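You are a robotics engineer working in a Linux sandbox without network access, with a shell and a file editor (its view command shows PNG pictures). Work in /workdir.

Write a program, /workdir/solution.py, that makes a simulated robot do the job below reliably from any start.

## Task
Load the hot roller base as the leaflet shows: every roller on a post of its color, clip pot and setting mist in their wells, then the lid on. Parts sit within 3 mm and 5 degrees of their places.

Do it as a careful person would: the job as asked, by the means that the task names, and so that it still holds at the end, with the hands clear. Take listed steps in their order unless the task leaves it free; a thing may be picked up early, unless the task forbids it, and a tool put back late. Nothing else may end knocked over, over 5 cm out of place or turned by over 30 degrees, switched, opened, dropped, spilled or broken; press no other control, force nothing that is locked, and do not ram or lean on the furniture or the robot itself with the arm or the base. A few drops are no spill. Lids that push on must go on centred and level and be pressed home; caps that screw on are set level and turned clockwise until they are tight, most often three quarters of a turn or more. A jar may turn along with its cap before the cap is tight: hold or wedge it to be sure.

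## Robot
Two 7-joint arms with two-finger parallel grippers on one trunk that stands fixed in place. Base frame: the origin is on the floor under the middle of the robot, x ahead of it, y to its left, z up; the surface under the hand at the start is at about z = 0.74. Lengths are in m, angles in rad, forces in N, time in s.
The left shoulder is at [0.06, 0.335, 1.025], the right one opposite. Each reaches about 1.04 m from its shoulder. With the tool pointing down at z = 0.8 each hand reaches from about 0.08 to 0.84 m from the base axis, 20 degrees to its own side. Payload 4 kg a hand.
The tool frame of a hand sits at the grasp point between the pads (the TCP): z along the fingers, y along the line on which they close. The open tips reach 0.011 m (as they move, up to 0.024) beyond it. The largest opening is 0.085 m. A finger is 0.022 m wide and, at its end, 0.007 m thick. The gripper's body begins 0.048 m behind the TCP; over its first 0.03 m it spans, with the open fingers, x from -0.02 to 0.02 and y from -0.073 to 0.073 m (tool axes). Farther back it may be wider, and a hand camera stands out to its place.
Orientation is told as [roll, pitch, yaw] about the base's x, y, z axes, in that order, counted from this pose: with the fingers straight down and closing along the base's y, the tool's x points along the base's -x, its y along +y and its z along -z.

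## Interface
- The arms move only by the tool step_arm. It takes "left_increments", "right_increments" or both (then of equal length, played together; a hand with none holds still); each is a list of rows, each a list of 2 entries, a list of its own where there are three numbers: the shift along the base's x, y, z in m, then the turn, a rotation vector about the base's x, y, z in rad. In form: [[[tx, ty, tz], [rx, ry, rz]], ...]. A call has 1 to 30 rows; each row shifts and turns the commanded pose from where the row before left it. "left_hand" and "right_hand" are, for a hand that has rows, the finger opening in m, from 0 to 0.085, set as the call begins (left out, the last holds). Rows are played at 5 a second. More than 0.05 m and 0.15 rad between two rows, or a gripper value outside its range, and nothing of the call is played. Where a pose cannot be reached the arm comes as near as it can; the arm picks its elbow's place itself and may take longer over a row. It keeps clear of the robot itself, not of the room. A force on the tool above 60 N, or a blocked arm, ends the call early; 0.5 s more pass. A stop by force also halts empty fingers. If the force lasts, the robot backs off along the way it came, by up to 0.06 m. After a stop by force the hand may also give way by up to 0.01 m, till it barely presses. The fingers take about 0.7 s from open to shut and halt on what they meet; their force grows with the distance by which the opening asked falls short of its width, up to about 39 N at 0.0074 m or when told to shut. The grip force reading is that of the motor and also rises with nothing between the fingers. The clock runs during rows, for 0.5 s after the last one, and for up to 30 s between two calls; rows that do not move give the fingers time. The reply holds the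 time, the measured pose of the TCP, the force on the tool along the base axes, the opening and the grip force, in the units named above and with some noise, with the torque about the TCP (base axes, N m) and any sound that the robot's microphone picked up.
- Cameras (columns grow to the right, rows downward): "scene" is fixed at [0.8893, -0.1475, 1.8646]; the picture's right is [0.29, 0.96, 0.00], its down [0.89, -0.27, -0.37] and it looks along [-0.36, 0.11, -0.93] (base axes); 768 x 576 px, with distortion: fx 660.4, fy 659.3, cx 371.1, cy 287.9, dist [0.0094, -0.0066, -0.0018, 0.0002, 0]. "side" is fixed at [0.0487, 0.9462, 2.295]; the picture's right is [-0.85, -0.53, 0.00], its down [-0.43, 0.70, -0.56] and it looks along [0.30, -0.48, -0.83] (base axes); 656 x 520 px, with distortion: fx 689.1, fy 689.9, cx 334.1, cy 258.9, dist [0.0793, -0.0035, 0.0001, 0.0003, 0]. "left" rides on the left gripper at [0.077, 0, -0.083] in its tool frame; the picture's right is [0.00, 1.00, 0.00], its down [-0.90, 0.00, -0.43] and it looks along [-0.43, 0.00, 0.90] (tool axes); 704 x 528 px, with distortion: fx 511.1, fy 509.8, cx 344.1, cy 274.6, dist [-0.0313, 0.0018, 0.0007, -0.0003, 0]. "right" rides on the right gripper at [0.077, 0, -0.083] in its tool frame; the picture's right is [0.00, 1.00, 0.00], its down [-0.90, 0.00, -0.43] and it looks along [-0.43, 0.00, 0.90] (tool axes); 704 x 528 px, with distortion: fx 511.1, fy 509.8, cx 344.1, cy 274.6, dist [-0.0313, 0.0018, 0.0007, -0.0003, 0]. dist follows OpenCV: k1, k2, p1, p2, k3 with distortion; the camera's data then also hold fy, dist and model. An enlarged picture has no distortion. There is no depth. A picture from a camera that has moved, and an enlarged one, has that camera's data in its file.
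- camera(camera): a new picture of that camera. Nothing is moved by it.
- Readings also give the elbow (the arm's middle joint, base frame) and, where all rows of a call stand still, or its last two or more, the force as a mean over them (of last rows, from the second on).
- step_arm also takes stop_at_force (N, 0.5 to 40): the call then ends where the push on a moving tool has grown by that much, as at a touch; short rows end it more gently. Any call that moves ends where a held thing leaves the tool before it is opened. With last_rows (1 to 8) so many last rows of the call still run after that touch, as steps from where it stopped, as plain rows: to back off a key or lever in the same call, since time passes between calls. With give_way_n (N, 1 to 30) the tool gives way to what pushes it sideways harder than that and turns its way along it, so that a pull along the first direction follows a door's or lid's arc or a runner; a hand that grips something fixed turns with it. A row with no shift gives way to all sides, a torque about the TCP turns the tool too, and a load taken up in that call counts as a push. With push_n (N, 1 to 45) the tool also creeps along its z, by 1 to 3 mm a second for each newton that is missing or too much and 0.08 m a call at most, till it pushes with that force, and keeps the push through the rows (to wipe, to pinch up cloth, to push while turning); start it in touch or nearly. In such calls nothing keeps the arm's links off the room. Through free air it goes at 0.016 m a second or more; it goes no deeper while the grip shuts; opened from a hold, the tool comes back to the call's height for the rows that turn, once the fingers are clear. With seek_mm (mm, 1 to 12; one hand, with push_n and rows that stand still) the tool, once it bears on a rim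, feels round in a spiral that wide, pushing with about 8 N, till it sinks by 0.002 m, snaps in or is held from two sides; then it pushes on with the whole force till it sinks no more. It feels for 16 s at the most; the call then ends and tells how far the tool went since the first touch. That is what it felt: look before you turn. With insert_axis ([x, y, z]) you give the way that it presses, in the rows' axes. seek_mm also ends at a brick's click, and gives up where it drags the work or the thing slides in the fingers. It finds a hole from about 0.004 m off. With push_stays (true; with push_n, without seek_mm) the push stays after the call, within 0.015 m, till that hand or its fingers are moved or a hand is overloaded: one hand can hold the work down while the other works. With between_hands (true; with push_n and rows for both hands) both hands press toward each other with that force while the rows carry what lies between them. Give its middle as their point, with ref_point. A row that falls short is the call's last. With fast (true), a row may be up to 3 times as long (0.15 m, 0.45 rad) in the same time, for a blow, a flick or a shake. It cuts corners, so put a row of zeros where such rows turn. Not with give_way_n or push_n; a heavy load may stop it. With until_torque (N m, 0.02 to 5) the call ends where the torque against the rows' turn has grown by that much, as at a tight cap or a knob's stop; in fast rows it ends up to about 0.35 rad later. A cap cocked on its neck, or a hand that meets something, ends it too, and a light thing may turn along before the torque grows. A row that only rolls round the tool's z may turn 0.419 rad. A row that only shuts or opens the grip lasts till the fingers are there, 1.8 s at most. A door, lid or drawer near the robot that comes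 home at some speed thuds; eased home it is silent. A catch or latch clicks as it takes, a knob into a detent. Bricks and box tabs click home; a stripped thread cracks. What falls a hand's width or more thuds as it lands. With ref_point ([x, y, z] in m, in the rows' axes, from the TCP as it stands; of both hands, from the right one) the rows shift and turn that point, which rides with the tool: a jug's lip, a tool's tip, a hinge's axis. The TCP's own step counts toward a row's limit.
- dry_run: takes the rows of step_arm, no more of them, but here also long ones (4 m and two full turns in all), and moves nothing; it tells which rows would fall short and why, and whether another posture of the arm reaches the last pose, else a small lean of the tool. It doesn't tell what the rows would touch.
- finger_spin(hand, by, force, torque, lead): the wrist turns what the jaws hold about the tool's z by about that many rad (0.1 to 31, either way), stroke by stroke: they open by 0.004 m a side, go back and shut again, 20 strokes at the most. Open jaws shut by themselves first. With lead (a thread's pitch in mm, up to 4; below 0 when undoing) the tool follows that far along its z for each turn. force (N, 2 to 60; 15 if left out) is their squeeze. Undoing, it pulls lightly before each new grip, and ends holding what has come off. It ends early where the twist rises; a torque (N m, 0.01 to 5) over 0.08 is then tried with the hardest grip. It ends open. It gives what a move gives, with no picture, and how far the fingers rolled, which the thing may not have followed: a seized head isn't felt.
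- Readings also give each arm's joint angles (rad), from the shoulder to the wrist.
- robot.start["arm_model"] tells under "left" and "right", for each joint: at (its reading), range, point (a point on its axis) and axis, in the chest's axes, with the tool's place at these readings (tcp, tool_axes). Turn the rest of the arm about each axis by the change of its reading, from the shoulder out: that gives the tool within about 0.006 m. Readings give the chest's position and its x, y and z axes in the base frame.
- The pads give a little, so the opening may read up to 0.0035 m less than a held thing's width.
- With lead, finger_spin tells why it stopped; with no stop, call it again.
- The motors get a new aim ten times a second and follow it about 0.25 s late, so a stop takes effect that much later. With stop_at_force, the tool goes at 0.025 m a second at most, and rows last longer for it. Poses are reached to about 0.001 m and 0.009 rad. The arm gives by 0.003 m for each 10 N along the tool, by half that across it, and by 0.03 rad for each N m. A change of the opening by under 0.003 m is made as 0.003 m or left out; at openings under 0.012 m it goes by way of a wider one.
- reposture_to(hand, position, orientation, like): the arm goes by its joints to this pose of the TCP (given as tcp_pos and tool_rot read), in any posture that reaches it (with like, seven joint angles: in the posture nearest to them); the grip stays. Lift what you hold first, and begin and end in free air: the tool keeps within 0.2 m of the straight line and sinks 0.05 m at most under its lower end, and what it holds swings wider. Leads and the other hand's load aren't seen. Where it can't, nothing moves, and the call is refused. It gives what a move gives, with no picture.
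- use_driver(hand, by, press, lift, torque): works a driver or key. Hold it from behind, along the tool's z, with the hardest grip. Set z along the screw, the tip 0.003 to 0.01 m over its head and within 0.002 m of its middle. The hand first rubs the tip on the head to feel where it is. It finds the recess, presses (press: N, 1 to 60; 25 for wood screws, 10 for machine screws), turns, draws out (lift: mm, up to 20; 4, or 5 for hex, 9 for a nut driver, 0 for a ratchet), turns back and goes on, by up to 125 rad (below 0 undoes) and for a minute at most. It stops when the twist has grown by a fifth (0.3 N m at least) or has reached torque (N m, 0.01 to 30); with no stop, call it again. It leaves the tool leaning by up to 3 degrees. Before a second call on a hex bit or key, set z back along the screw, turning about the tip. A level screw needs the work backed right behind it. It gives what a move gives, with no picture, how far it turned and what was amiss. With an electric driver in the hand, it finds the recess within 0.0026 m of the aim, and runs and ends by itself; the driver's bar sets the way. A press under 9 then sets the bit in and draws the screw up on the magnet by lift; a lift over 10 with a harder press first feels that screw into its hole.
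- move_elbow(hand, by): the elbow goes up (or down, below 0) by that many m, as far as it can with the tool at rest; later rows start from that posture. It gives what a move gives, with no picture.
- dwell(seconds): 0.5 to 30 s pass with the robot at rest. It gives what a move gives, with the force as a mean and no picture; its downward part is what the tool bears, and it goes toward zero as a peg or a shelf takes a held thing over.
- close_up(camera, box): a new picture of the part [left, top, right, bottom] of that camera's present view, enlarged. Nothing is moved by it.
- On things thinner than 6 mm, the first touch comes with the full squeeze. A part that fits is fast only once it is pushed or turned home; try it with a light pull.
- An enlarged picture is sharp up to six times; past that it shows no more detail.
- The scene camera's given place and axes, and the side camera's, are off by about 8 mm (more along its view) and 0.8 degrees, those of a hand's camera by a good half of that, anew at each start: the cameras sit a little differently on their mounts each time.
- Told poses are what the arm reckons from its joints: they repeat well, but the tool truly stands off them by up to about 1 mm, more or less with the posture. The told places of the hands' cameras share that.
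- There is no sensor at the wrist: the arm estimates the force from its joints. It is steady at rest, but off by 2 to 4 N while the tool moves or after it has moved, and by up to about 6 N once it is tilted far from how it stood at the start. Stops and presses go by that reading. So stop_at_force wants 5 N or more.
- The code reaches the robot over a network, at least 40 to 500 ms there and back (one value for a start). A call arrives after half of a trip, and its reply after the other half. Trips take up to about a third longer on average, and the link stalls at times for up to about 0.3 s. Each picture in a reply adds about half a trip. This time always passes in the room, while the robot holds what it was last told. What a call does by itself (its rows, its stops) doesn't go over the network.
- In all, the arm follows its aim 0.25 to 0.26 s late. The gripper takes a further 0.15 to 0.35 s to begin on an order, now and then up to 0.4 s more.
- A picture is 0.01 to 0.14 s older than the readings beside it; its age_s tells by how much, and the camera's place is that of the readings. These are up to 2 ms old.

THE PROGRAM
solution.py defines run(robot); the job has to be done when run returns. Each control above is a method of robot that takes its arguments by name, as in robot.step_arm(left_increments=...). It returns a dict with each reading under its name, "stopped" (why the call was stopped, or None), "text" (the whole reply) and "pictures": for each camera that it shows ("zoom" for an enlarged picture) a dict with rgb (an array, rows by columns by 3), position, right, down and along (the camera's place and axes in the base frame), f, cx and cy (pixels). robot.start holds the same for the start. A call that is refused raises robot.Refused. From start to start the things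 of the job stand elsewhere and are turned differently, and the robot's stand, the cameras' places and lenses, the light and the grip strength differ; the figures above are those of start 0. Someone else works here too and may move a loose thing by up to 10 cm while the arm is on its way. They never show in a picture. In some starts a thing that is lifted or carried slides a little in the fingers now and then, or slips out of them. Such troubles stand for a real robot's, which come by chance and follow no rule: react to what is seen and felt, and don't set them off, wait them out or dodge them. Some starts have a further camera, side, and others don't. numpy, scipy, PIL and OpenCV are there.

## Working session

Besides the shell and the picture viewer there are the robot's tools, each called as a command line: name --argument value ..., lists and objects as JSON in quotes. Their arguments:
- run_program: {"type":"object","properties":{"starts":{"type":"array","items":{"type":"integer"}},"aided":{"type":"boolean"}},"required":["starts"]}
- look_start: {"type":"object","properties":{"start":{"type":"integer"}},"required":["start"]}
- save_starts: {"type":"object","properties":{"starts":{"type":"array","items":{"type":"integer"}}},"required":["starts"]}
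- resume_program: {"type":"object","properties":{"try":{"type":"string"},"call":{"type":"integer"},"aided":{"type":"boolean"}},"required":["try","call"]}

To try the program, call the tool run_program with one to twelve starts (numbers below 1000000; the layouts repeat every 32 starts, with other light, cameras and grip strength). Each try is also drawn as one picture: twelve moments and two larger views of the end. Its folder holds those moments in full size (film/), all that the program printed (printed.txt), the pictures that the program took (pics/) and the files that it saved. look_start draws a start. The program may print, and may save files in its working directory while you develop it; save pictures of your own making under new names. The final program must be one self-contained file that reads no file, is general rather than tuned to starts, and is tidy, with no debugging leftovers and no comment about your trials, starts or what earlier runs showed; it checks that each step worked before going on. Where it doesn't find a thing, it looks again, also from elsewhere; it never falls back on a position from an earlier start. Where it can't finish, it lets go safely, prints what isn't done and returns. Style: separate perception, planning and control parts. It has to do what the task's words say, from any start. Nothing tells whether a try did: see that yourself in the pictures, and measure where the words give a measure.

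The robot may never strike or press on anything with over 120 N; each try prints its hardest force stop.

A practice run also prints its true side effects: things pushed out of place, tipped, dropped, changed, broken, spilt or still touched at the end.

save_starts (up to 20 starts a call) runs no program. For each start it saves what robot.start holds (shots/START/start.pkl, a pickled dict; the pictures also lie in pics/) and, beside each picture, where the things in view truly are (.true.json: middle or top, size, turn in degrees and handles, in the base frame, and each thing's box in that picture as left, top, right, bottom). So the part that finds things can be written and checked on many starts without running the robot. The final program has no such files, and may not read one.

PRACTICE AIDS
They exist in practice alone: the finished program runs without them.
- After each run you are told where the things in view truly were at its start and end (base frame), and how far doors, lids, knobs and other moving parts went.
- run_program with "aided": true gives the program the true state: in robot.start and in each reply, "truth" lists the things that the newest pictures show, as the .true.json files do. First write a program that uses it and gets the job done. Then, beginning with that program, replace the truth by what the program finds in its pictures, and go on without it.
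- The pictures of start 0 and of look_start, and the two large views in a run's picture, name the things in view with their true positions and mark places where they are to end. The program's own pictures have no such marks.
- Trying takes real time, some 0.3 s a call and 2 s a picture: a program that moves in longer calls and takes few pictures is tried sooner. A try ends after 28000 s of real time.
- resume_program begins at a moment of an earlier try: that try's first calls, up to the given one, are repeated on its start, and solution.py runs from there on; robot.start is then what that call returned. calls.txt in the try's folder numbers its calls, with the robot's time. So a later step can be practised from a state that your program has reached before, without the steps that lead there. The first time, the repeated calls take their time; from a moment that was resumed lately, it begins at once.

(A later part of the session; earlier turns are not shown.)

```bash
cd /workdir; cat src/b_*.py
```

```text
# ======================================================================================
# Perception
# ======================================================================================

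# colour: ranges of (middle hue, half width in degrees, least and most saturation)
HUES = {"purple": [(275, 27, 0.22, 1.0)], "pink": [(342, 24, 0.05, 0.70)], "teal": [(177, 27, 0.22, 1.0)],
        "blue": [(224, 20, 0.38, 1.0)], "yellow": [(52, 12, 0.45, 1.0), (36, 7, 0.76, 1.0)],
        "red": [(4, 10, 0.70, 1.0)]}
# colour: weights of red, green and blue in a measure that falls at the colour's edge
CONTRASTS = {"purple": (0, -1, 1), "pink": (0.5, -1, 0.5), "teal": (-1, 1, 0), "blue": (-1, 0, 1),
             "yellow": (0, 1, -1), "dark": (-0.6, -0.4, 0), "tint": (-1.4, -1, 0)}


def has_colour(rgb, colour):
    """Which of these colour values count as the named colour."""
    if colour == "tint":
        return np.ones(rgb.shape[:-1], bool)
    hsv = cv2.cvtColor(np.ascontiguousarray(rgb, np.float32).reshape(-1, 1, 3), cv2.COLOR_RGB2HSV)
    hue, saturation, value = np.moveaxis(hsv.reshape(rgb.shape), -1, 0)
    if colour == "white":
        return (saturation * value < 0.2 * value + 4) & (value > 14)
    if colour == "dark":
        return (saturation * value < 26) & (value < 190)
    return (saturation * value > 9) & np.any(
        [(np.abs(wrap(hue - middle, 0, 360)) < spread) & (saturation >= least) & (saturation <= most)
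         for middle, spread, least, most in HUES[colour]], 0)


def contrast(rgb, colour):
    return rgb.min(-1) if colour == "white" else rgb @ np.float32(CONTRASTS[colour])


def disc(radius):
    return cv2.getStructuringElement(cv2.MORPH_ELLIPSE, (2 * int(round(radius)) + 1,) * 2)


def white_balance(pictures):
    """Gains that make the greyish parts of these pictures grey."""
    pixels = np.concatenate([cv2.blur(picture["rgb"], (5, 5))[::4, ::4].reshape(-1, 3) for picture in pictures])
    pixels = pixels[(pixels.max(1) < 248) & (pixels.max(1) > 45)].astype(np.float32)
    gains = np.ones(3, np.float32)
    for limit in (0.22, 0.14, 0.10):
        balanced = pixels * gains
        grey = pixels[np.ptp(balanced, axis=1) < limit * balanced.max(1)]
        if len(grey) > 200:
            gains = (grey.mean() / grey.mean(0)).astype(np.float32)
    return gains


class Lens:
    """Where a picture was taken from, corrected by the camera's mount, and how it projects."""

    def __init__(self, picture, mount):
        told = Rotation.from_matrix(np.array([picture[name] for name in ("right", "down", "along")]).T)
        self.pose = Pose(picture["position"], told.as_matrix()) @ Pose(mount[:3], turn(mount[3:]))
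        self.focal = np.array([picture["f"], picture.get("fy", picture["f"])])
        self.centre = np.array([picture["cx"], picture["cy"]])
        self.distortion = np.array(picture.get("dist", np.zeros(5)), float)

    def project(self, points):
        local = self.pose.local(points)
        flat = np.clip(local[..., :2] / np.maximum(local[..., 2:], 0.004), -2.5, 2.5)
        x, y = flat[..., 0], flat[..., 1]
        k1, k2, p1, p2, k3 = self.distortion
        r2 = np.minimum(x * x + y * y, 1.2)
        gain = 1 + r2 * (k1 + r2 * (k2 + r2 * k3))
        bent = np.stack([x * gain + 2 * p1 * x * y + p2 * (r2 + 2 * x * x),
                         y * gain + 2 * p2 * x * y + p1 * (r2 + 2 * y * y)], -1)
        return bent * self.focal + self.centre

    def rays(self, pixels):
        flat = (np.asarray(pixels, float).reshape(-1, 1, 2) - self.centre) / self.focal
        flat = cv2.undistortPoints(flat, np.eye(3), self.distortion).reshape(-1, 2)
        return unit(np.c_[flat, np.ones(len(flat))] @ self.pose.R.T)

    def slide_to(self, points, z):
        """The points at height z that lie on the same lines of sight."""
        way = np.asarray(points) - self.pose.p
        return self.pose.p + way * (z - self.pose.p[2]) / np.minimum(way[..., 2:], -1e-3)

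    def scale(self, points):
        """Pixels to the metre at these points."""
        return self.focal[0] / np.maximum(self.pose.local(points)[..., 2], 0.02)


class View(Lens):
    """A picture of a hand camera, with the part of it that the hand does not hide."""

    def __init__(self, picture, mount, gains, opening):
        super().__init__(picture, mount)
        self.picture = picture
        self.tool = Lens(picture, np.zeros(6)).pose @ CAMERA_IN_TOOL.inverse()
        raw = cv2.GaussianBlur(picture["rgb"].astype(np.float32), (0, 0), 0.8)
        clipped = np.clip((raw.min(-1, keepdims=True) - 215) / 35, 0, 1)
        self.rgb = raw * (gains + (1 - gains) * clipped)
        self.free = np.zeros(raw.shape[:2], np.uint8)
        self.free[2:-2, 2:-2] = 1
        slabs = finger_slabs(opening)
        for side in (1, -1):
            for pair in zip(slabs, slabs[1:]):
                self.fill(self.free, self.tool.apply([[sign * x, side * y, z] for x, inner, outer, z in pair
                                                      for sign in (1, -1) for y in (inner, outer)]), 0)
        self._masks = {}

    def fill(self, image, points, value):
        """Paint the outline of a convex body."""
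        hull = cv2.convexHull(self.project(points).astype(np.float32))
        cv2.fillConvexPoly(image, np.round(hull * 8).astype(np.int32), value, shift=3)

    def hide(self, points):
        """Leave a convex body, such as a held part, out of what is looked at."""
        self.fill(self.free, points, 0)

    def mask(self, colour):
        if colour not in self._masks:
            self._masks[colour] = has_colour(self.rgb, colour)
        return self._masks[colour]

    def sample(self, pixels):
        """Colours at these pixels, and whether the pixels are in free view."""
        grid = np.asarray(pixels, np.float32)
        grid = grid if grid.ndim == 3 else grid[None]
        rgb = cv2.remap(self.rgb, grid, None, cv2.INTER_LINEAR)
        free = cv2.remap(self.free, grid, None, cv2.INTER_NEAREST) > 0
        return rgb.reshape(*np.shape(pixels)[:-1], 3), free.reshape(np.shape(pixels)[:-1])

    def shows(self, points):
        return self.sample(self.project(np.reshape(points, (-1, 3))))[1]

    def from_above(self, z, step):
        """The picture laid onto a level plane: points, their colours, and which are in view."""
        rows, columns = self.free.shape
        corners = self.rays([[0, 0], [columns, 0], [0, rows], [columns, rows]])
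        reach = np.clip(self.slide_to(self.pose.p + corners, z) - self.pose.p, -0.45, 0.45) + self.pose.p
        x, y = np.meshgrid(*(np.arange(reach[:, i].min(), reach[:, i].max() + 8 * step, step) for i in (0, 1)))
        points = np.stack([x, y, np.full_like(x, z)], -1)
        return (points, *self.sample(self.project(points)))


# ---- fitting outlines to edges --------------------------------------------------------

@dataclass
class Edge:
    """Points on a body's outline, in its frame, with the colour that lies inside."""
    points: np.ndarray
    outward: np.ndarray
    colour: str
    along: np.ndarray = None

    def __post_init__(self):
        if self.along is None:
            self.along = np.cross(UP, self.outward)

    def only(self, keep):
        return Edge(self.points[keep], self.outward[keep], self.colour, self.along[keep])

    def faces(self, eye):
        return np.sum((eye - self.points) * self.outward, 1) > 0

    def wall(self, eye, height):
        """The outline of a wall that reaches down from here: its foot where it faces the eye."""
        return Edge(self.points - np.outer(self.faces(eye), UP * height), self.outward, self.colour)


def circle(centre, radius, colour, count=48):
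    return Edge(centre + radius * spokes(count), spokes(count), colour)


def rectangle(half, z, colour, corner, spacing):
    points, outward = [], []
    for across, along in ((0, 1), (1, 0)):
        length = half[along] - corner
        for side in (1, -1):
            for offset in np.linspace(-length, length, max(4, int(2 * length / spacing))):
                points.append(np.eye(3)[across] * side * half[across] + np.eye(3)[along] * offset + UP * z)
                outward.append(np.eye(3)[across] * side)
    return Edge(np.array(points), np.array(outward), colour)


def behind_columns(eye, points, columns):
    """Which points are hidden from the eye by upright columns (x, y, top, radius)."""
    if columns is None or len(columns) == 0:
        return np.zeros(len(points), bool)
    way = (eye - points)[:, None, :]
    to_column = columns[None, :, :2] - points[:, None, :2]
    rise = (columns[None, :, 2] - points[:, None, 2]) / np.maximum(way[..., 2], 1e-3)
    nearest = np.sum(to_column * way[..., :2], -1) / np.maximum(np.sum(way[..., :2] ** 2, -1), 1e-9)
    share = np.clip(nearest, 0, np.maximum(rise, 0))
    distance = np.linalg.norm(to_column - share[..., None] * way[..., :2], axis=-1)
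    return np.any((distance < columns[:, 3] + 0.0005) & (rise > 0.004), 1)


def find_edge(view, pose, edge, reach):
    """Look across an outline for its edge.

    Returns, for the points in free view: the points, the outline's normals in the picture,
    the pixels of the edge, and whether an edge was found there.
    """
    world = pose.apply(edge.points)
    pixels = view.project(world)
    along = unit(view.project(world + 1e-4 * edge.along @ pose.R.T) - pixels)
    normals = np.c_[along[:, 1], -along[:, 0]]
    outward = view.project(world + 1e-4 * edge.outward @ pose.R.T) - pixels
    normals *= np.where(np.sum(normals * outward, 1) < 0, -1, 1)[:, None]
    margin = 3
    span = max(2, int(np.ceil(reach * np.median(view.scale(world))))) + margin
    offsets = np.arange(-span, span + 1)
    rgb, free = view.sample(pixels[:, None] + offsets[:, None] * normals[:, None])
    level = contrast(rgb, edge.colour)
    fall = -cv2.sepFilter2D(level, -1, np.float32([-1, -2, 0, 2, 1]) / 8, np.float32([1]))
    inner = np.arange(margin, len(offsets) - margin)
    valid = (has_colour(rgb[:, inner - margin], edge.colour) & free[:, inner - margin] & free[:, inner + margin]
             & (level[:, inner - margin] - level[:, inner + margin] > np.minimum(7, 2 + 0.12 * rgb.max(-1)[:, inner - margin]))
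             & (fall[:, inner] >= fall[:, inner - 1]) & (fall[:, inner] > fall[:, inner + 1]))
    merit = np.where(valid, fall[:, inner] / (1 + 0.5 * (offsets[inner] / span) ** 2), 0)
    best, row = inner[merit.argmax(1)], np.arange(len(world))
    before, peak, after = (fall[row, best + i] for i in (-1, 0, 1))
    shift = offsets[best] + np.clip(0.5 * (before - after) / np.minimum(before - 2 * peak + after, -1e-6), -1, 1)
    seen = free[:, span - margin] & free[:, span + margin]
    return edge.points[seen], normals[seen], (pixels + shift[:, None] * normals)[seen], (merit.max(1) > 0)[seen]


@dataclass
class Fit:
    pose: Pose
    hits: np.ndarray    # for each part of the outline, the points that lie on an edge
    seen: np.ndarray    # and the points that are in view
    spread: np.ndarray  # how uncertain the three shifts and three turns are

    def support(self, parts=slice(None)):
        return np.sum(self.hits[parts]) / max(np.sum(self.seen[parts]), 12)


def fit_outline(views, outline, guess, freedom, reaches, axes=np.eye(3), columns=None):
    """Move a body until its outline lies on the edges in the views.

    outline(eye) lists its edges as seen from a point in its frame. freedom tells how far it
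    may be from the guess: three shifts along the given axes and three turns about them.
    """
    freedom = np.asarray(freedom, float)
    state, information = np.zeros(6), np.eye(6)

    def pose_at(x):
        step = x * freedom
        return Pose(guess.p + axes @ step[:3], turn(axes @ step[3:]) @ guess.R)

    def errors(x):
        pose = pose_at(x)
        return np.concatenate([np.zeros(0)] + [np.sum((view.project(pose.apply(points)) - pixels) * normals, 1)
                                               for view, _, points, normals, pixels in found])

    for reach in reaches:
        pose, found, seen = pose_at(state), [], 0
        for view in views:
            edges = outline(pose.local(view.pose.p))
            counts = np.zeros(len(edges))
            for index, edge in enumerate(edges):
                edge = edge.only(~behind_columns(view.pose.p, pose.apply(edge.points), columns))
                if len(edge.points):
                    points, normals, pixels, good = find_edge(view, pose, edge, reach)
                    counts[index] = len(good)
                    found.append((view, index, points[good], normals[good], pixels[good]))
            seen = seen + counts
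        coarse = max(0.8, 0.5 * reach * views[0].scale(pose.p))
        for tolerance in np.geomspace(coarse, max(0.6, coarse / 4), 4):
            error = errors(state)
            slopes = np.array([errors(state + 1e-3 * axis) - error for axis in np.eye(6)]).T * 1e3
            weight = 1 / (1 + (error / tolerance) ** 2) / tolerance ** 2
            information = slopes.T @ (slopes * weight[:, None]) + np.eye(6)
            state = state - np.linalg.solve(information, slopes.T @ (weight * error) + state)
    parts = np.concatenate([np.zeros(0, int)] + [np.full(len(item[2]), item[1]) for item in found])
    near = np.abs(errors(state)) < max(1.3, 0.00045 * views[0].scale(guess.p))
    hits = np.bincount(parts[near], minlength=len(seen))
    return Fit(pose_at(state), hits, seen, np.sqrt(np.diag(np.linalg.inv(information))) * freedom)


FIXED = 1e-6


# ---- the base -------------------------------------------------------------------------

def base_outline(filled):
    deck = rectangle(DECK_HALF, 0.0, "dark", 0.012, 0.004)

    def outline(eye):
        edges = [deck.wall(eye, DECK_STEP)]
        for slot in SLOTS:
            if slot in filled:
                continue
            if slot.kind.post:
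                edges.append(circle(slot.mouth, slot.kind.radius + RING_MARGIN, slot.kind.colour, 32))
            else:
                rim = circle(slot.mouth, slot.kind.radius + WELL_MARGIN, "white")
                edges.append(rim.only(rim.faces(eye)))
        return edges
    return outline


def track_base(view, scene, guess, shift, free_tilt=False):
    """Fit the base near a guess that may be off by about shift."""
    tilt = 0.02 if free_tilt else FIXED
    freedom = [shift, shift, shift if free_tilt else FIXED, tilt, tilt, shift / 0.15]
    reaches = [r for r in (0.012, 0.007, 0.004) if r < 2.1 * shift] + [0.0025, 0.0012]
    columns = np.vstack([Scene(guess, filled=scene.filled).base_columns(), scene.loose_columns()])
    return fit_outline([view], base_outline(scene.filled), guess, freedom, reaches, columns=columns)


def base_has_moved(view, scene):
    """Whether a view shows that the base no longer stands where it stood."""
    fit = track_base(view, scene, scene.base, 0.002)
    return fit.seen.sum() > 60 and fit.support() < 0.25


def find_base(view, scene, free_tilt=False):
    """Search a whole view for the pattern of coloured rings on the dark deck."""
< truncated lines 318-504 >
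...kind, seat, 0.002)), key=lambda fit: fit.support(0))
    if best.support(0) > 0.8 and np.linalg.norm(view.slide_to(best.pose.p, seat[2]) - seat) < 0.003:
        return True
    return False if best.support(0) < 0.55 else None


def fit_in_fingers(view, outline, guess, swing, reaches):
    """Fit a part that can slide along the pads and swing between them."""
    return fit_outline([view], outline, guess, [0.004, 0.001, 0.004, deg(0.4), swing, FIXED], reaches, view.tool.R)


def track_held_top(view, kind, expected):
    """Fit the top of a part between the fingers. Only a roller's dot tells a swing, and only a clear one."""
    outline = top_outline(kind, kind.mark)
    best = fit_in_fingers(view, outline, expected, deg(5), [0.003, 0.0015, 0.0006])
    if best.support(0) < 0.6:
        for slide in (-0.005, 0.0, 0.006, 0.013):
            for swing in deg([0, -15, 15]):
                rotation = turn(view.tool.R[:, 1] * swing)
                top = view.tool.p + rotation @ (expected.p - view.tool.p - expected.axis * slide)
                fit = fit_in_fingers(view, outline, Pose(top, rotation @ expected.R), deg(8),
                                     [0.005, 0.003, 0.0015, 0.0006])
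                best = max(best, fit, key=lambda item: item.hits.sum())
    if kind.cap or best.pose.axis @ expected.axis > np.cos(deg(4)):
        fit = fit_in_fingers(view, outline, Pose(best.pose.p, expected.R), FIXED, [0.0015, 0.0006])
        return fit if fit.support(0) > 0.5 else best
    return best


def track_held(view, kind, expected):
    """Fit a part between the fingers, down to its foot or its label where these stand out."""
    top = track_held_top(view, kind, expected)
    fits = [fit_in_fingers(view, whole_outline(kind), Pose(top.pose.p, turn(view.tool.R[:, 1] * swing) @ top.pose.R),
                           deg(3), [0.003, 0.0015, 0.0006]) for swing in deg([0, -5, 5, -11, 11] if kind.cap else [0])]
    fits = [fit for fit in fits if fit.support(slice(len(top.hits), None)) > 0.6 and fit.hits[0] > 0.8 * top.hits[0]]
    best = max(fits, key=lambda fit: fit.hits.sum(), default=top)
    return best if best.pose.axis @ top.pose.axis < np.cos(deg(1.5)) else top


def has_slid(view, kind, expected):
    """Whether a held part's top has left the place between the fingers where it was."""
    fit = track_held_top(view, kind, expected)
    shift = view.project(fit.pose.p) - view.project(expected.p)
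    return (fit.support(0) < 0.5 or np.linalg.norm(shift) > 3 or np.linalg.norm(fit.pose.p - expected.p) > 0.002
            or fit.pose.angle_to(expected) > deg(3))


def find_clutter(view, level):
    """Bins and cloths near the work as rows of x, y, top, radius."""
    points, rgb, free = view.from_above(level + 0.045, 0.003)
    rows = []
    for colours, height in ((("blue",), 0.05), (("red", "yellow"), 0.09)):
        mask = np.any([has_colour(rgb, colour) for colour in colours], 0) & free
        _, labels, stats, _ = cv2.connectedComponentsWithStats(cv2.morphologyEx(
            mask.astype(np.uint8), cv2.MORPH_OPEN, np.ones((3, 3))))
        wide = np.flatnonzero(stats[1:, 2:4].max(1) * 0.003 > 0.1) + 1
        for x, y, _ in points[::3, ::3][np.isin(labels, wide)[::3, ::3]]:
            rows.append([x, y, level + height, 0.006])
    return np.array(rows).reshape(-1, 4)


def find_bare_spots(view, level):
    """Points at this level round which the view shows no edge of anything."""
    step = 0.002
    points, rgb, free = view.from_above(level, step)
    shades = np.log(cv2.GaussianBlur(rgb, (0, 0), 1.0) + 15)
    ripple = np.abs(shades - cv2.GaussianBlur(shades, (0, 0), 2.5)).max(-1)
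    ripple = cv2.dilate(np.where(free, ripple, 1).astype(np.float32), disc(0.04 / step))[::10, ::10]
    return points[::10, ::10][ripple < min(0.5, max(0.04, 1.5 * ripple.min()))]


# ---- parts that have fallen -----------------------------------------------------------

def colour_evidence(view, scene, colour, on_base):
    """For each pixel: 1 where a colour shows that nothing known explains, -1 where it doesn't
    show and nothing known could hide it, else 0."""
    base = scene.base
    bodies = [(thing.kind.colour, part_hull(thing.kind, thing.pose, 0.002)) for thing in scene.things]
    for slot in SLOTS:
        kind = slot.kind
        if slot in scene.filled:
            bodies.append((kind.colour, part_hull(kind, base @ Pose(slot.seat), 0.002)))
        elif kind.post:
            bodies.append((colour, base.apply(slot.mouth + column(kind.post + 0.001, 0, POST_HEIGHT))))
        if kind.post and kind.colour == colour:
            bodies.append((colour, base.apply(slot.mouth + column(kind.radius + RING_MARGIN + 0.002, 0, 0))))
    if scene.lid is not None:
        bodies.append(("purple", handle_hull(scene.lid, 0.003)))
    if not on_base:
        bodies.append((None, base.apply(block(BASE_HALF, -DECK_HEIGHT, 0))))
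    unexplained, unhidden = view.free.copy(), view.free.copy()
    for own, hull in bodies:
        view.fill(unhidden, hull, 0)
        if own == colour:
            view.fill(unexplained, hull, 0)
    shows = cv2.morphologyEx(np.uint8(view.mask(colour)), cv2.MORPH_CLOSE, disc(2))
    return np.float32(shows & unexplained) - np.float32((1 - shows) & unhidden)


def find_patches(view, scene, kind):
    """Where a view shows an unexplained patch that could be a part of this kind."""
    scale = view.scale(view.slide_to(view.pose.apply([0, 0, 1]), scene.table))
    mask = np.uint8(colour_evidence(view, scene, kind.colour, True) > 0)
    _, _, stats, centres = cv2.connectedComponentsWithStats(cv2.morphologyEx(mask, cv2.MORPH_OPEN, disc(0.0035 * scale)))
    places = []
    for size, area, ray in zip(stats[1:, 2:4].max(1), stats[1:, 4], view.rays(centres)[1:]):
        place = view.slide_to(view.pose.p + ray, scene.base.p[2] + kind.radius)
        if not scene.on_base(place):
            place = view.slide_to(place, scene.table + kind.radius)
        scale = view.scale(place)
        cluttered = np.any(np.linalg.norm(scene.clutter[:, :2] - place[:2], axis=1) < 0.012)
        if size / scale < 0.13 and area / scale ** 2 > 1.2 * kind.radius ** 2 and not cluttered:
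            places.append(place)
    return [place for place in places if place[0] < scene.back + 0.08]


def coloured_skin(kind):
    """Points spread over the coloured surface of a part, and their normals times their areas."""
    ring, points, faces = spokes(16), [], []
    for start, end, radius, colour in kind.sections:
        count = max(2, round((end - start) / 0.007))
        for index in range(count if colour == kind.colour else 0):
            points.append(radius * ring - UP * (start + (index + 0.5) * (end - start) / count))
            faces.append(ring * 2 * np.pi * radius * (end - start) / count)
    inner = 0.0 if kind.cap else kind.mark
    for depth, outward in [(kind.sections[-1][1], -UP)] + ([] if kind.cap else [(0.0, UP)]):
        for share in (0.25, 0.75):
            points.append(np.sqrt(inner ** 2 + share * (kind.radius ** 2 - inner ** 2)) * ring - UP * depth)
            faces.append(np.tile(outward, (len(ring), 1)) * np.pi * (kind.radius ** 2 - inner ** 2) / 2)
    return np.vstack(points), np.vstack(faces) / len(ring)


class Silhouettes:
    """Tells how well a part would cover the unexplained patches of its colour in some views."""

    def __init__(self, views, scene, kind, place):
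        self.views, self.kind = views, kind
        self.maps = [cv2.GaussianBlur(colour_evidence(view, scene, kind.colour, scene.on_base(place, -0.005)),
                                      (0, 0), 0.001 * view.scale(place)) for view in views]
        self.points, self.faces = coloured_skin(kind)
        self.points = self.points + UP * kind.height / 2

    def cover(self, middles, axes):
        """For each pose, the area on its colour less the area off it."""
        frames = np.swapaxes(frames_along(axes), 1, 2)
        points, faces, total = self.points @ frames + middles[:, None], self.faces @ frames, 0
        for view, image in zip(self.views, self.maps):
            areas = np.maximum(faces @ unit(view.pose.p - middles)[..., None], 0)[..., 0]
            total = total + np.sum(areas * cv2.remap(image, np.float32(view.project(points)), None, cv2.INTER_LINEAR), 1)
        return total

    def refine(self, middles, axes, floor, shifts, random):
        """Let the best poses breed, with ever smaller changes. Returns the cover, the middle and the axis."""
        for shift in (*shifts, 0):
            lowest = (middles[:, 2] - np.abs(axes[:, 2]) * self.kind.height / 2
                      - self.kind.radius * np.hypot(axes[:, 0], axes[:, 1]))
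            middles = middles + np.outer(np.maximum(floor - lowest, 0), UP)
            cover = self.cover(middles, axes)
            best = np.argsort(-cover)[:12]
            result = cover[best[0]], middles[best[0]], axes[best[0]]
            parents = np.resize(best, 300)
            middles = middles[parents] + shift * random.normal(size=(300, 3))
            axes = unit(axes[parents] + shift / 0.03 * random.normal(size=(300, 3)))
        return result

    def shares(self, pose):
        """The mean evidence for the colour where the part would show it, and in a band round the part."""
        inside, around = [], []
        for view, image in zip(self.views, self.maps):
            band = np.zeros_like(view.free)
            view.fill(band, part_hull(self.kind, pose, 0.010), 1)
            view.fill(band, part_hull(self.kind, pose, 0.004), 0)
            inside.append(image[paint(view, self.kind, pose)[self.kind.colour]])
            around.append(image[band > 0])
        inside, around = np.concatenate(inside), np.concatenate(around)
        return inside.sum() / max(np.abs(inside).sum(), 0.5 * len(inside), 1), np.sum(around > 0) / max(len(around), 1)


def dot_contrast(views, kind, pose, columns):
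    """How much whiter the middle of a roller's end is than the rest of it, as far as the views see it."""
    total = 0.0
    for view in views:
        facing = pose.axis @ unit(view.pose.p - pose.p)
        if facing > 0.15 and not behind_columns(view.pose.p, pose.p[None], columns)[0]:
            dot, rim = (np.median(view.sample(view.project(pose.apply(radius * spokes(12))))[0].min(-1))
                        for radius in (0.45 * kind.mark, (kind.mark + kind.radius) / 2))
            total += facing * (dot - rim) / (dot + rim + 10)
    return total


def locate_part(views, scene, kind, place):
    """A part near a place, however it lies, from views from several sides; None if there is none."""
    silhouettes, random = Silhouettes(views, scene, kind, place), np.random.default_rng(0)
    floor = scene.base.p[2] if scene.on_base(place, -0.02) else scene.table
    middles = place + random.uniform([-0.025, -0.025, -0.005], [0.025, 0.025, 0.05], (3000, 3))
    _, middle, axis = silhouettes.refine(middles, unit(random.normal(size=(3000, 3)) * [1, 1, 0.6]), floor,
                                         (0.007, 0.005, 0.004), random)
    options = []
    for way in (axis, -axis):
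        cover, centre, way = silhouettes.refine(middle[None], way[None], floor, np.geomspace(0.006, 0.0003, 8), random)
        pose = Pose.along(centre + way * kind.height / 2, way)
        options.append((cover if kind.cap else dot_contrast(views, kind, pose, scene.base_columns()), pose))
    pose = max(options, key=lambda option: option[0])[1]
    inside, around = silhouettes.shares(pose)
    return Thing(kind, pose, 0.3) if inside > 0.55 and around < 0.3 else None


def lies_as_known(view, scene, thing):
    """Whether a view shows a fallen part within about two millimetres of where it is known to be."""
    others = replace(scene, things=[other for other in scene.things if other is not thing])
    silhouettes = Silhouettes([view], others, thing.kind, thing.middle)
    shifts = np.vstack([np.zeros(3), 0.005 * spokes(8)])
    cover = silhouettes.cover(thing.middle + shifts, np.tile(thing.pose.axis, (len(shifts), 1)))
    return cover[0] > 0.95 * cover.max() and silhouettes.shares(thing.pose)[0] > 0.3


# ---- the lid --------------------------------------------------------------------------

def handle_hull(pose, margin=0.0):
    return pose.apply(block(HANDLE_HALF + margin, -HANDLE_HEIGHT, margin))


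def lid_outline(eye):
    """The handle, the lid's outer outline, and the foot of the walls seen through its top."""
    handle = rectangle(HANDLE_HALF, -0.0035, "purple", 0.003, 0.001)
    top = rectangle(LID_HALF, -LID_SHOULDER, "tint", 0.02, 0.005)
    foot = rectangle(LID_HALF - LID_WALL, -LID_HEIGHT, "tint", 0.02, 0.005)
    foot = Edge(foot.points, -foot.outward, "tint")
    return [handle.wall(eye, HANDLE_HEIGHT - 0.0035), top.wall(eye, LID_HEIGHT - LID_SHOULDER),
            foot.only(np.sum((eye - foot.points) * foot.outward, 1) > 0.015)]


def track_lid(views, guess, shift, free_tilt=False):
    """Fit the lid near a guess that may be off by about shift."""
    tilt = 0.03 if free_tilt else FIXED
    freedom = [shift, shift, max(shift, 0.004) if free_tilt else 0.0005, tilt, tilt, shift / 0.06]
    reaches = [r for r in (0.010, 0.005) if r < 2.1 * shift] + [0.003, 0.0015]
    return fit_outline(views, lid_outline, guess, freedom, reaches)


def track_held_lid(view, expected):
    """Fit the lid as it hangs between the fingers."""
    freedom = [0.003, 0.003, 0.003, deg(2), deg(2), deg(1)]
    fits = [fit_outline([view], lid_outline, expected, freedom, reaches)
            for reaches in ([0.003, 0.002, 0.001], [0.012, 0.007, 0.004, 0.002, 0.001])]
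    return max(fits, key=lambda fit: fit.hits.sum())


def find_lid(view, height, free_tilt=False):
    """Search a whole view for the lid, with its handle's top at about this height."""
    step = 0.001
    points, rgb, free = view.from_above(height, step)
    mask = cv2.morphologyEx(np.uint8(has_colour(rgb, "purple") & free), cv2.MORPH_OPEN, np.ones((7, 7)))
    # A handle is too narrow to hold the disc that fits into a purple roller or its ring.
    wide = cv2.morphologyEx(mask, cv2.MORPH_OPEN, disc(16))
    fits = []
    for contour in cv2.findContours(mask - wide, cv2.RETR_EXTERNAL, cv2.CHAIN_APPROX_NONE)[0]:
        centre, size, angle = cv2.minAreaRect(contour)
        if not (0.045 < max(size) * step < 0.085 and 0.009 < min(size) * step < 0.033):
            continue
        middle = points[0, 0] + step * np.array([*centre, 0])
        guess = Pose.level(middle, deg(angle) + (np.pi / 2 if size[1] > size[0] else 0))
        handle = fit_outline([view], lambda eye: lid_outline(eye)[:1], guess,
                             [0.005, 0.005, FIXED, FIXED, FIXED, 0.1], [0.007, 0.004, 0.002])
        fits.append(track_lid([view], handle.pose, 0.003, free_tilt))
    fits = [fit for fit in fits if fit.support(0) > 0.3 and fit.support(slice(1, None)) > 0.4]
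    return max(fits, key=lambda fit: fit.hits.sum(), default=None)
```

```bash
cd /workdir; sed -n 315,506p src/b_perception.py
```

```text
def find_base(view, scene, free_tilt=False):
    """Search a whole view for the pattern of coloured rings on the dark deck."""
    step = 0.004
    points, rgb, free = view.from_above(scene.table + DECK_HEIGHT, step / 2)
    points = points[::2, ::2]

    def share(colour, size):
        blurred = cv2.blur((has_colour(rgb, colour) & free).astype(np.float32), (size, size))
        return np.ascontiguousarray(blurred[::2, ::2])

    shares = {kind.colour: share(kind.colour, 15) for kind in (LARGE, MEDIUM, SMALL)}
    shares["dark"] = 0.3 * share("dark", 5)
    probes = [(slot.mouth, slot.kind.colour) for slot in SLOTS if slot.kind.post]
    probes += [(np.array([x, y, 0]), "dark") for x in (-0.14, 0.085, 0.14) for y in (-0.072, 0.0, 0.072)]
    padded = {colour: np.pad(image, 45) for colour, image in shares.items()}
    rows, columns = points.shape[:2]
    guesses = []
    for yaw in np.arange(0, 2 * np.pi, deg(3)):
        score, rotation = 0, turn(UP * yaw)
        for place, colour in probes:
            dx, dy = np.round((rotation @ place)[:2] / step).astype(int) + 45
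            score = score + padded[colour][dy:dy + rows, dx:dx + columns]
        best = np.unravel_index(score.argmax(), score.shape)
        guesses.append((score[best], Pose.level(points[best], yaw)))
    score, guess = max(guesses, key=lambda item: item[0])
    if score < 2.5:
        return None
    fits = [track_base(view, scene, guess @ Pose([x, 0, 0]), 0.006, free_tilt) for x in (0, -0.056, 0.056)]
    best = max(fits, key=lambda fit: fit.hits.sum() * fit.support())
    best = track_base(view, scene, best.pose, 0.003, free_tilt)
    return best if best.support() > 0.55 and best.support(0) > 0.35 and best.hits.sum() > 60 else None


def solve_mount(views, bases):
    """The camera's true mount and the base's pose, from the base as each view shows it.

    Returns the mount as a shift and a turn in the camera's axes, the base, and the worst
    view's remaining error in pixels.
    """
    marks = np.array([slot.mouth for slot in SLOTS])
    sightings = []
    for view, base in zip(views, bases):
        points = base.apply(marks)
        shown = view.shows(points)
        sightings.append((view.picture, marks[shown], view.project(points[shown])))

    def errors(x):
        base = Pose.level(x[6:9], x[9])
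        return [(Lens(picture, x[:6]).project(base.apply(points)) - pixels).ravel()
                for picture, points, pixels in sightings]

    def residuals(x):
        return np.concatenate([0.5 * error for error in errors(x)] + [x[:3] / 0.006, x[3:6] / 0.01])

    x = least_squares(residuals, np.r_[np.zeros(6), bases[0].p, bases[0].yaw], x_scale=1e-3).x
    return x[:6], Pose.level(x[6:9], x[9]), max(np.sqrt(np.mean(error ** 2)) for error in errors(x))


# ---- rollers, pot and mist ------------------------------------------------------------

def part_hull(kind, pose, margin=0.0):
    return pose.apply(column(kind.radius + margin, -kind.height - margin, margin))


def top_outline(kind, mark):
    """The white dot or cap, and the far side of a roller's top."""
    def outline(eye):
        if kind.cap:
            rim = circle(-UP * CAP_ROUNDING, mark - CAP_ROUNDING, "white", 64)
            slope = np.maximum(np.sum((rim.points - eye) * rim.outward, 1), 0) / max(eye[2], 0.01)
            rim.points = rim.points + CAP_ROUNDING * unit(rim.outward + np.outer(slope, UP))
            return [rim.wall(eye, kind.cap - CAP_ROUNDING)]
        edges = [circle(np.zeros(3), mark, "white")]
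        if mark < kind.radius:
            rim = circle(np.zeros(3), kind.radius, kind.colour)
            edges.append(rim.only(~rim.faces(eye)))
        return edges
    return outline


def whole_outline(kind):
    """The top of a part that is seen from above it, and its foot or the edges of its label."""
    def outline(eye):
        rims = [circle(-UP * end, radius, colour, 96) for _, end, radius, colour in kind.bands[1:-1] or kind.sections[-1:]]
        return top_outline(kind, kind.mark)(eye) + [rim.only(rim.faces(eye)) for rim in rims]
    return outline


def paint(view, kind, pose):
    """Where each colour of a part would be in the picture."""
    image = np.zeros(view.free.shape, np.uint8)
    eye = pose.local(view.pose.p)
    colours = ["white", kind.colour]
    for start, end, radius, colour in sorted(kind.sections, key=lambda s: -abs(eye[2] + (s[0] + s[1]) / 2)):
        view.fill(image, pose.apply(column(radius, -end, -start)), 1 + colours.index(colour))
    if eye[2] > 0 and not kind.cap:
        view.fill(image, pose.apply(kind.mark * spokes(24)), 1)
    return {colour: image == 1 + index for index, colour in enumerate(colours)}


def colour_match(view, kind, pose):
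    """The share of a part's own colour that is where it should be; None if little of it shows."""
    area = cv2.erode((paint(view, kind, pose)[kind.colour] & (view.free > 0)).astype(np.uint8), np.ones((3, 3)))
    least = (0.5 * kind.radius * view.scale(pose.p)) ** 2
    return view.mask(kind.colour)[area > 0].mean() if area.sum() > least else None


def fit_tops(view, kind, top, shift):
    """Fit the white dot or cap of an upright part near a guess. Yields its radius and the fit."""
    freedom = [shift, shift, 0.002, FIXED, FIXED, FIXED]
    reaches = [min(2 * shift, 0.8 * kind.mark), 0.002, 0.001]
    # Glare can bleach a pink top until it is white from rim to rim.
    for mark in (kind.mark, kind.radius) if kind is MEDIUM else (kind.mark,):
        yield mark, fit_outline([view], top_outline(kind, mark), Pose(top), freedom, reaches)


def track_top(view, kind, top, shift):
    """The top of an upright part near a guess, at the guess's height; None if it isn't there."""
    for mark, fit in fit_tops(view, kind, top, shift):
        if fit.support(0) > 0.6 and fit.hits[0] > 24 and abs(fit.pose.p[2] - top[2]) < 0.01:
            match = colour_match(view, kind, fit.pose)
            # Nothing else is like the pot's wide cap, and its side is often in deep shade.
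            if kind is POT and (match is None or fit.support(0) > 0.85):
                match = 1.0
            if match is not None and match > (0.3 if mark > kind.mark or kind.cap else 0.5):
                return view.slide_to(fit.pose.p, top[2])
    return None


def find_standing(view, level):
    """All upright parts in a view that stand at about this level, as (kind, top)."""
    step, plane = 0.001, level + LARGE.height
    points, rgb, free = view.from_above(plane, step)
    whiteness = rgb.min(-1)
    found = []
    for kind, mark in [(kind, kind.mark) for kind in KINDS] + [(MEDIUM, MEDIUM.radius)]:
        radius = mark / step * (view.pose.p[2] - plane) / max(view.pose.p[2] - level - kind.height, 0.02)
        half = int(radius + 7)
        distance = np.hypot(*np.mgrid[-half:half + 1, -half:half + 1])
        inside = (distance < radius - 1) & (distance > 0.5 * radius - 1)
        outside = (distance > radius + 1) & (distance < radius + 5)
        response = cv2.filter2D(whiteness, -1, np.float32(inside / inside.sum() - outside / outside.sum()))
        white = cv2.filter2D(np.float32(has_colour(rgb, "white") & free), -1, np.float32(inside / inside.sum()))
        near = cv2.blur(np.float32(has_colour(rgb, kind.colour) & free), (4 * half, 4 * half))
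        peaks = ((response == cv2.dilate(response, np.ones((half, half)))) & (white > 0.6)
                 & (response > (30 if mark > 0.009 else 6)) & ((near > 0.01) | (kind is POT)))
        for index in np.argsort(-(np.minimum(response, 40) * (near + 0.02))[peaks])[:12]:
            guess = view.slide_to(points[peaks][index], level + kind.height)
            if any(np.linalg.norm((guess - top)[:2]) < 0.015 for _, top in found):
                continue
            top = track_top(view, kind, guess, 0.003)
            if top is not None:
                found.append((kind, top))
    return found


def note_things(scene, view):
    """Bring the scene's loose parts in line with a view. Returns those that it shows."""
    columns = scene.base_columns()
    shown = []
    for kind, top in find_standing(view, scene.table + TRAY_FLOOR / 2):
        if scene.on_base(top, 0.5 * kind.radius) or behind_columns(view.pose.p, top[None], columns)[0]:
            continue
        seen = Thing(kind, Pose(top), np.linalg.norm(top - view.pose.p))
        known = [thing for thing in scene.loose(kind) if np.linalg.norm(thing.middle - seen.middle) < kind.radius]
        if not known:
            scene.things.append(seen)
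        elif seen.distance < known[0].distance + 0.02 or np.linalg.norm(known[0].pose.p - top) > 0.005:
            known[0].pose, known[0].distance = seen.pose, seen.distance
        shown.append(known[0] if known else seen)
    for thing in [thing for thing in scene.things if thing not in shown + scene.strays()]:
        kind, top = thing.kind, thing.pose.p
        if not view.shows(top + 0.7 * kind.radius * spokes(8)).all():
            continue
        top = track_top(view, kind, top, 0.003)
        if top is not None:
            thing.pose = Pose(top)
            shown.append(thing)
        elif (colour_match(view, kind, thing.pose) or 0) < 0.35:
            scene.things.remove(thing)
    return shown


def slot_is_filled(view, base, slot):
    """Whether a part sits in the slot; None if the view doesn't tell."""
    kind, seat = slot.kind, base.apply(slot.seat)
    if not view.shows(seat + 0.7 * kind.mark * spokes(8)).all():
        return None
    best = max((fit for _, fit in fit_tops(view, kind, seat, 0.002)), key=lambda fit: fit.support(0))
    if best.support(0) > 0.8 and np.linalg.norm(view.slide_to(best.pose.p, seat[2]) - seat) < 0.003:
        return True
```

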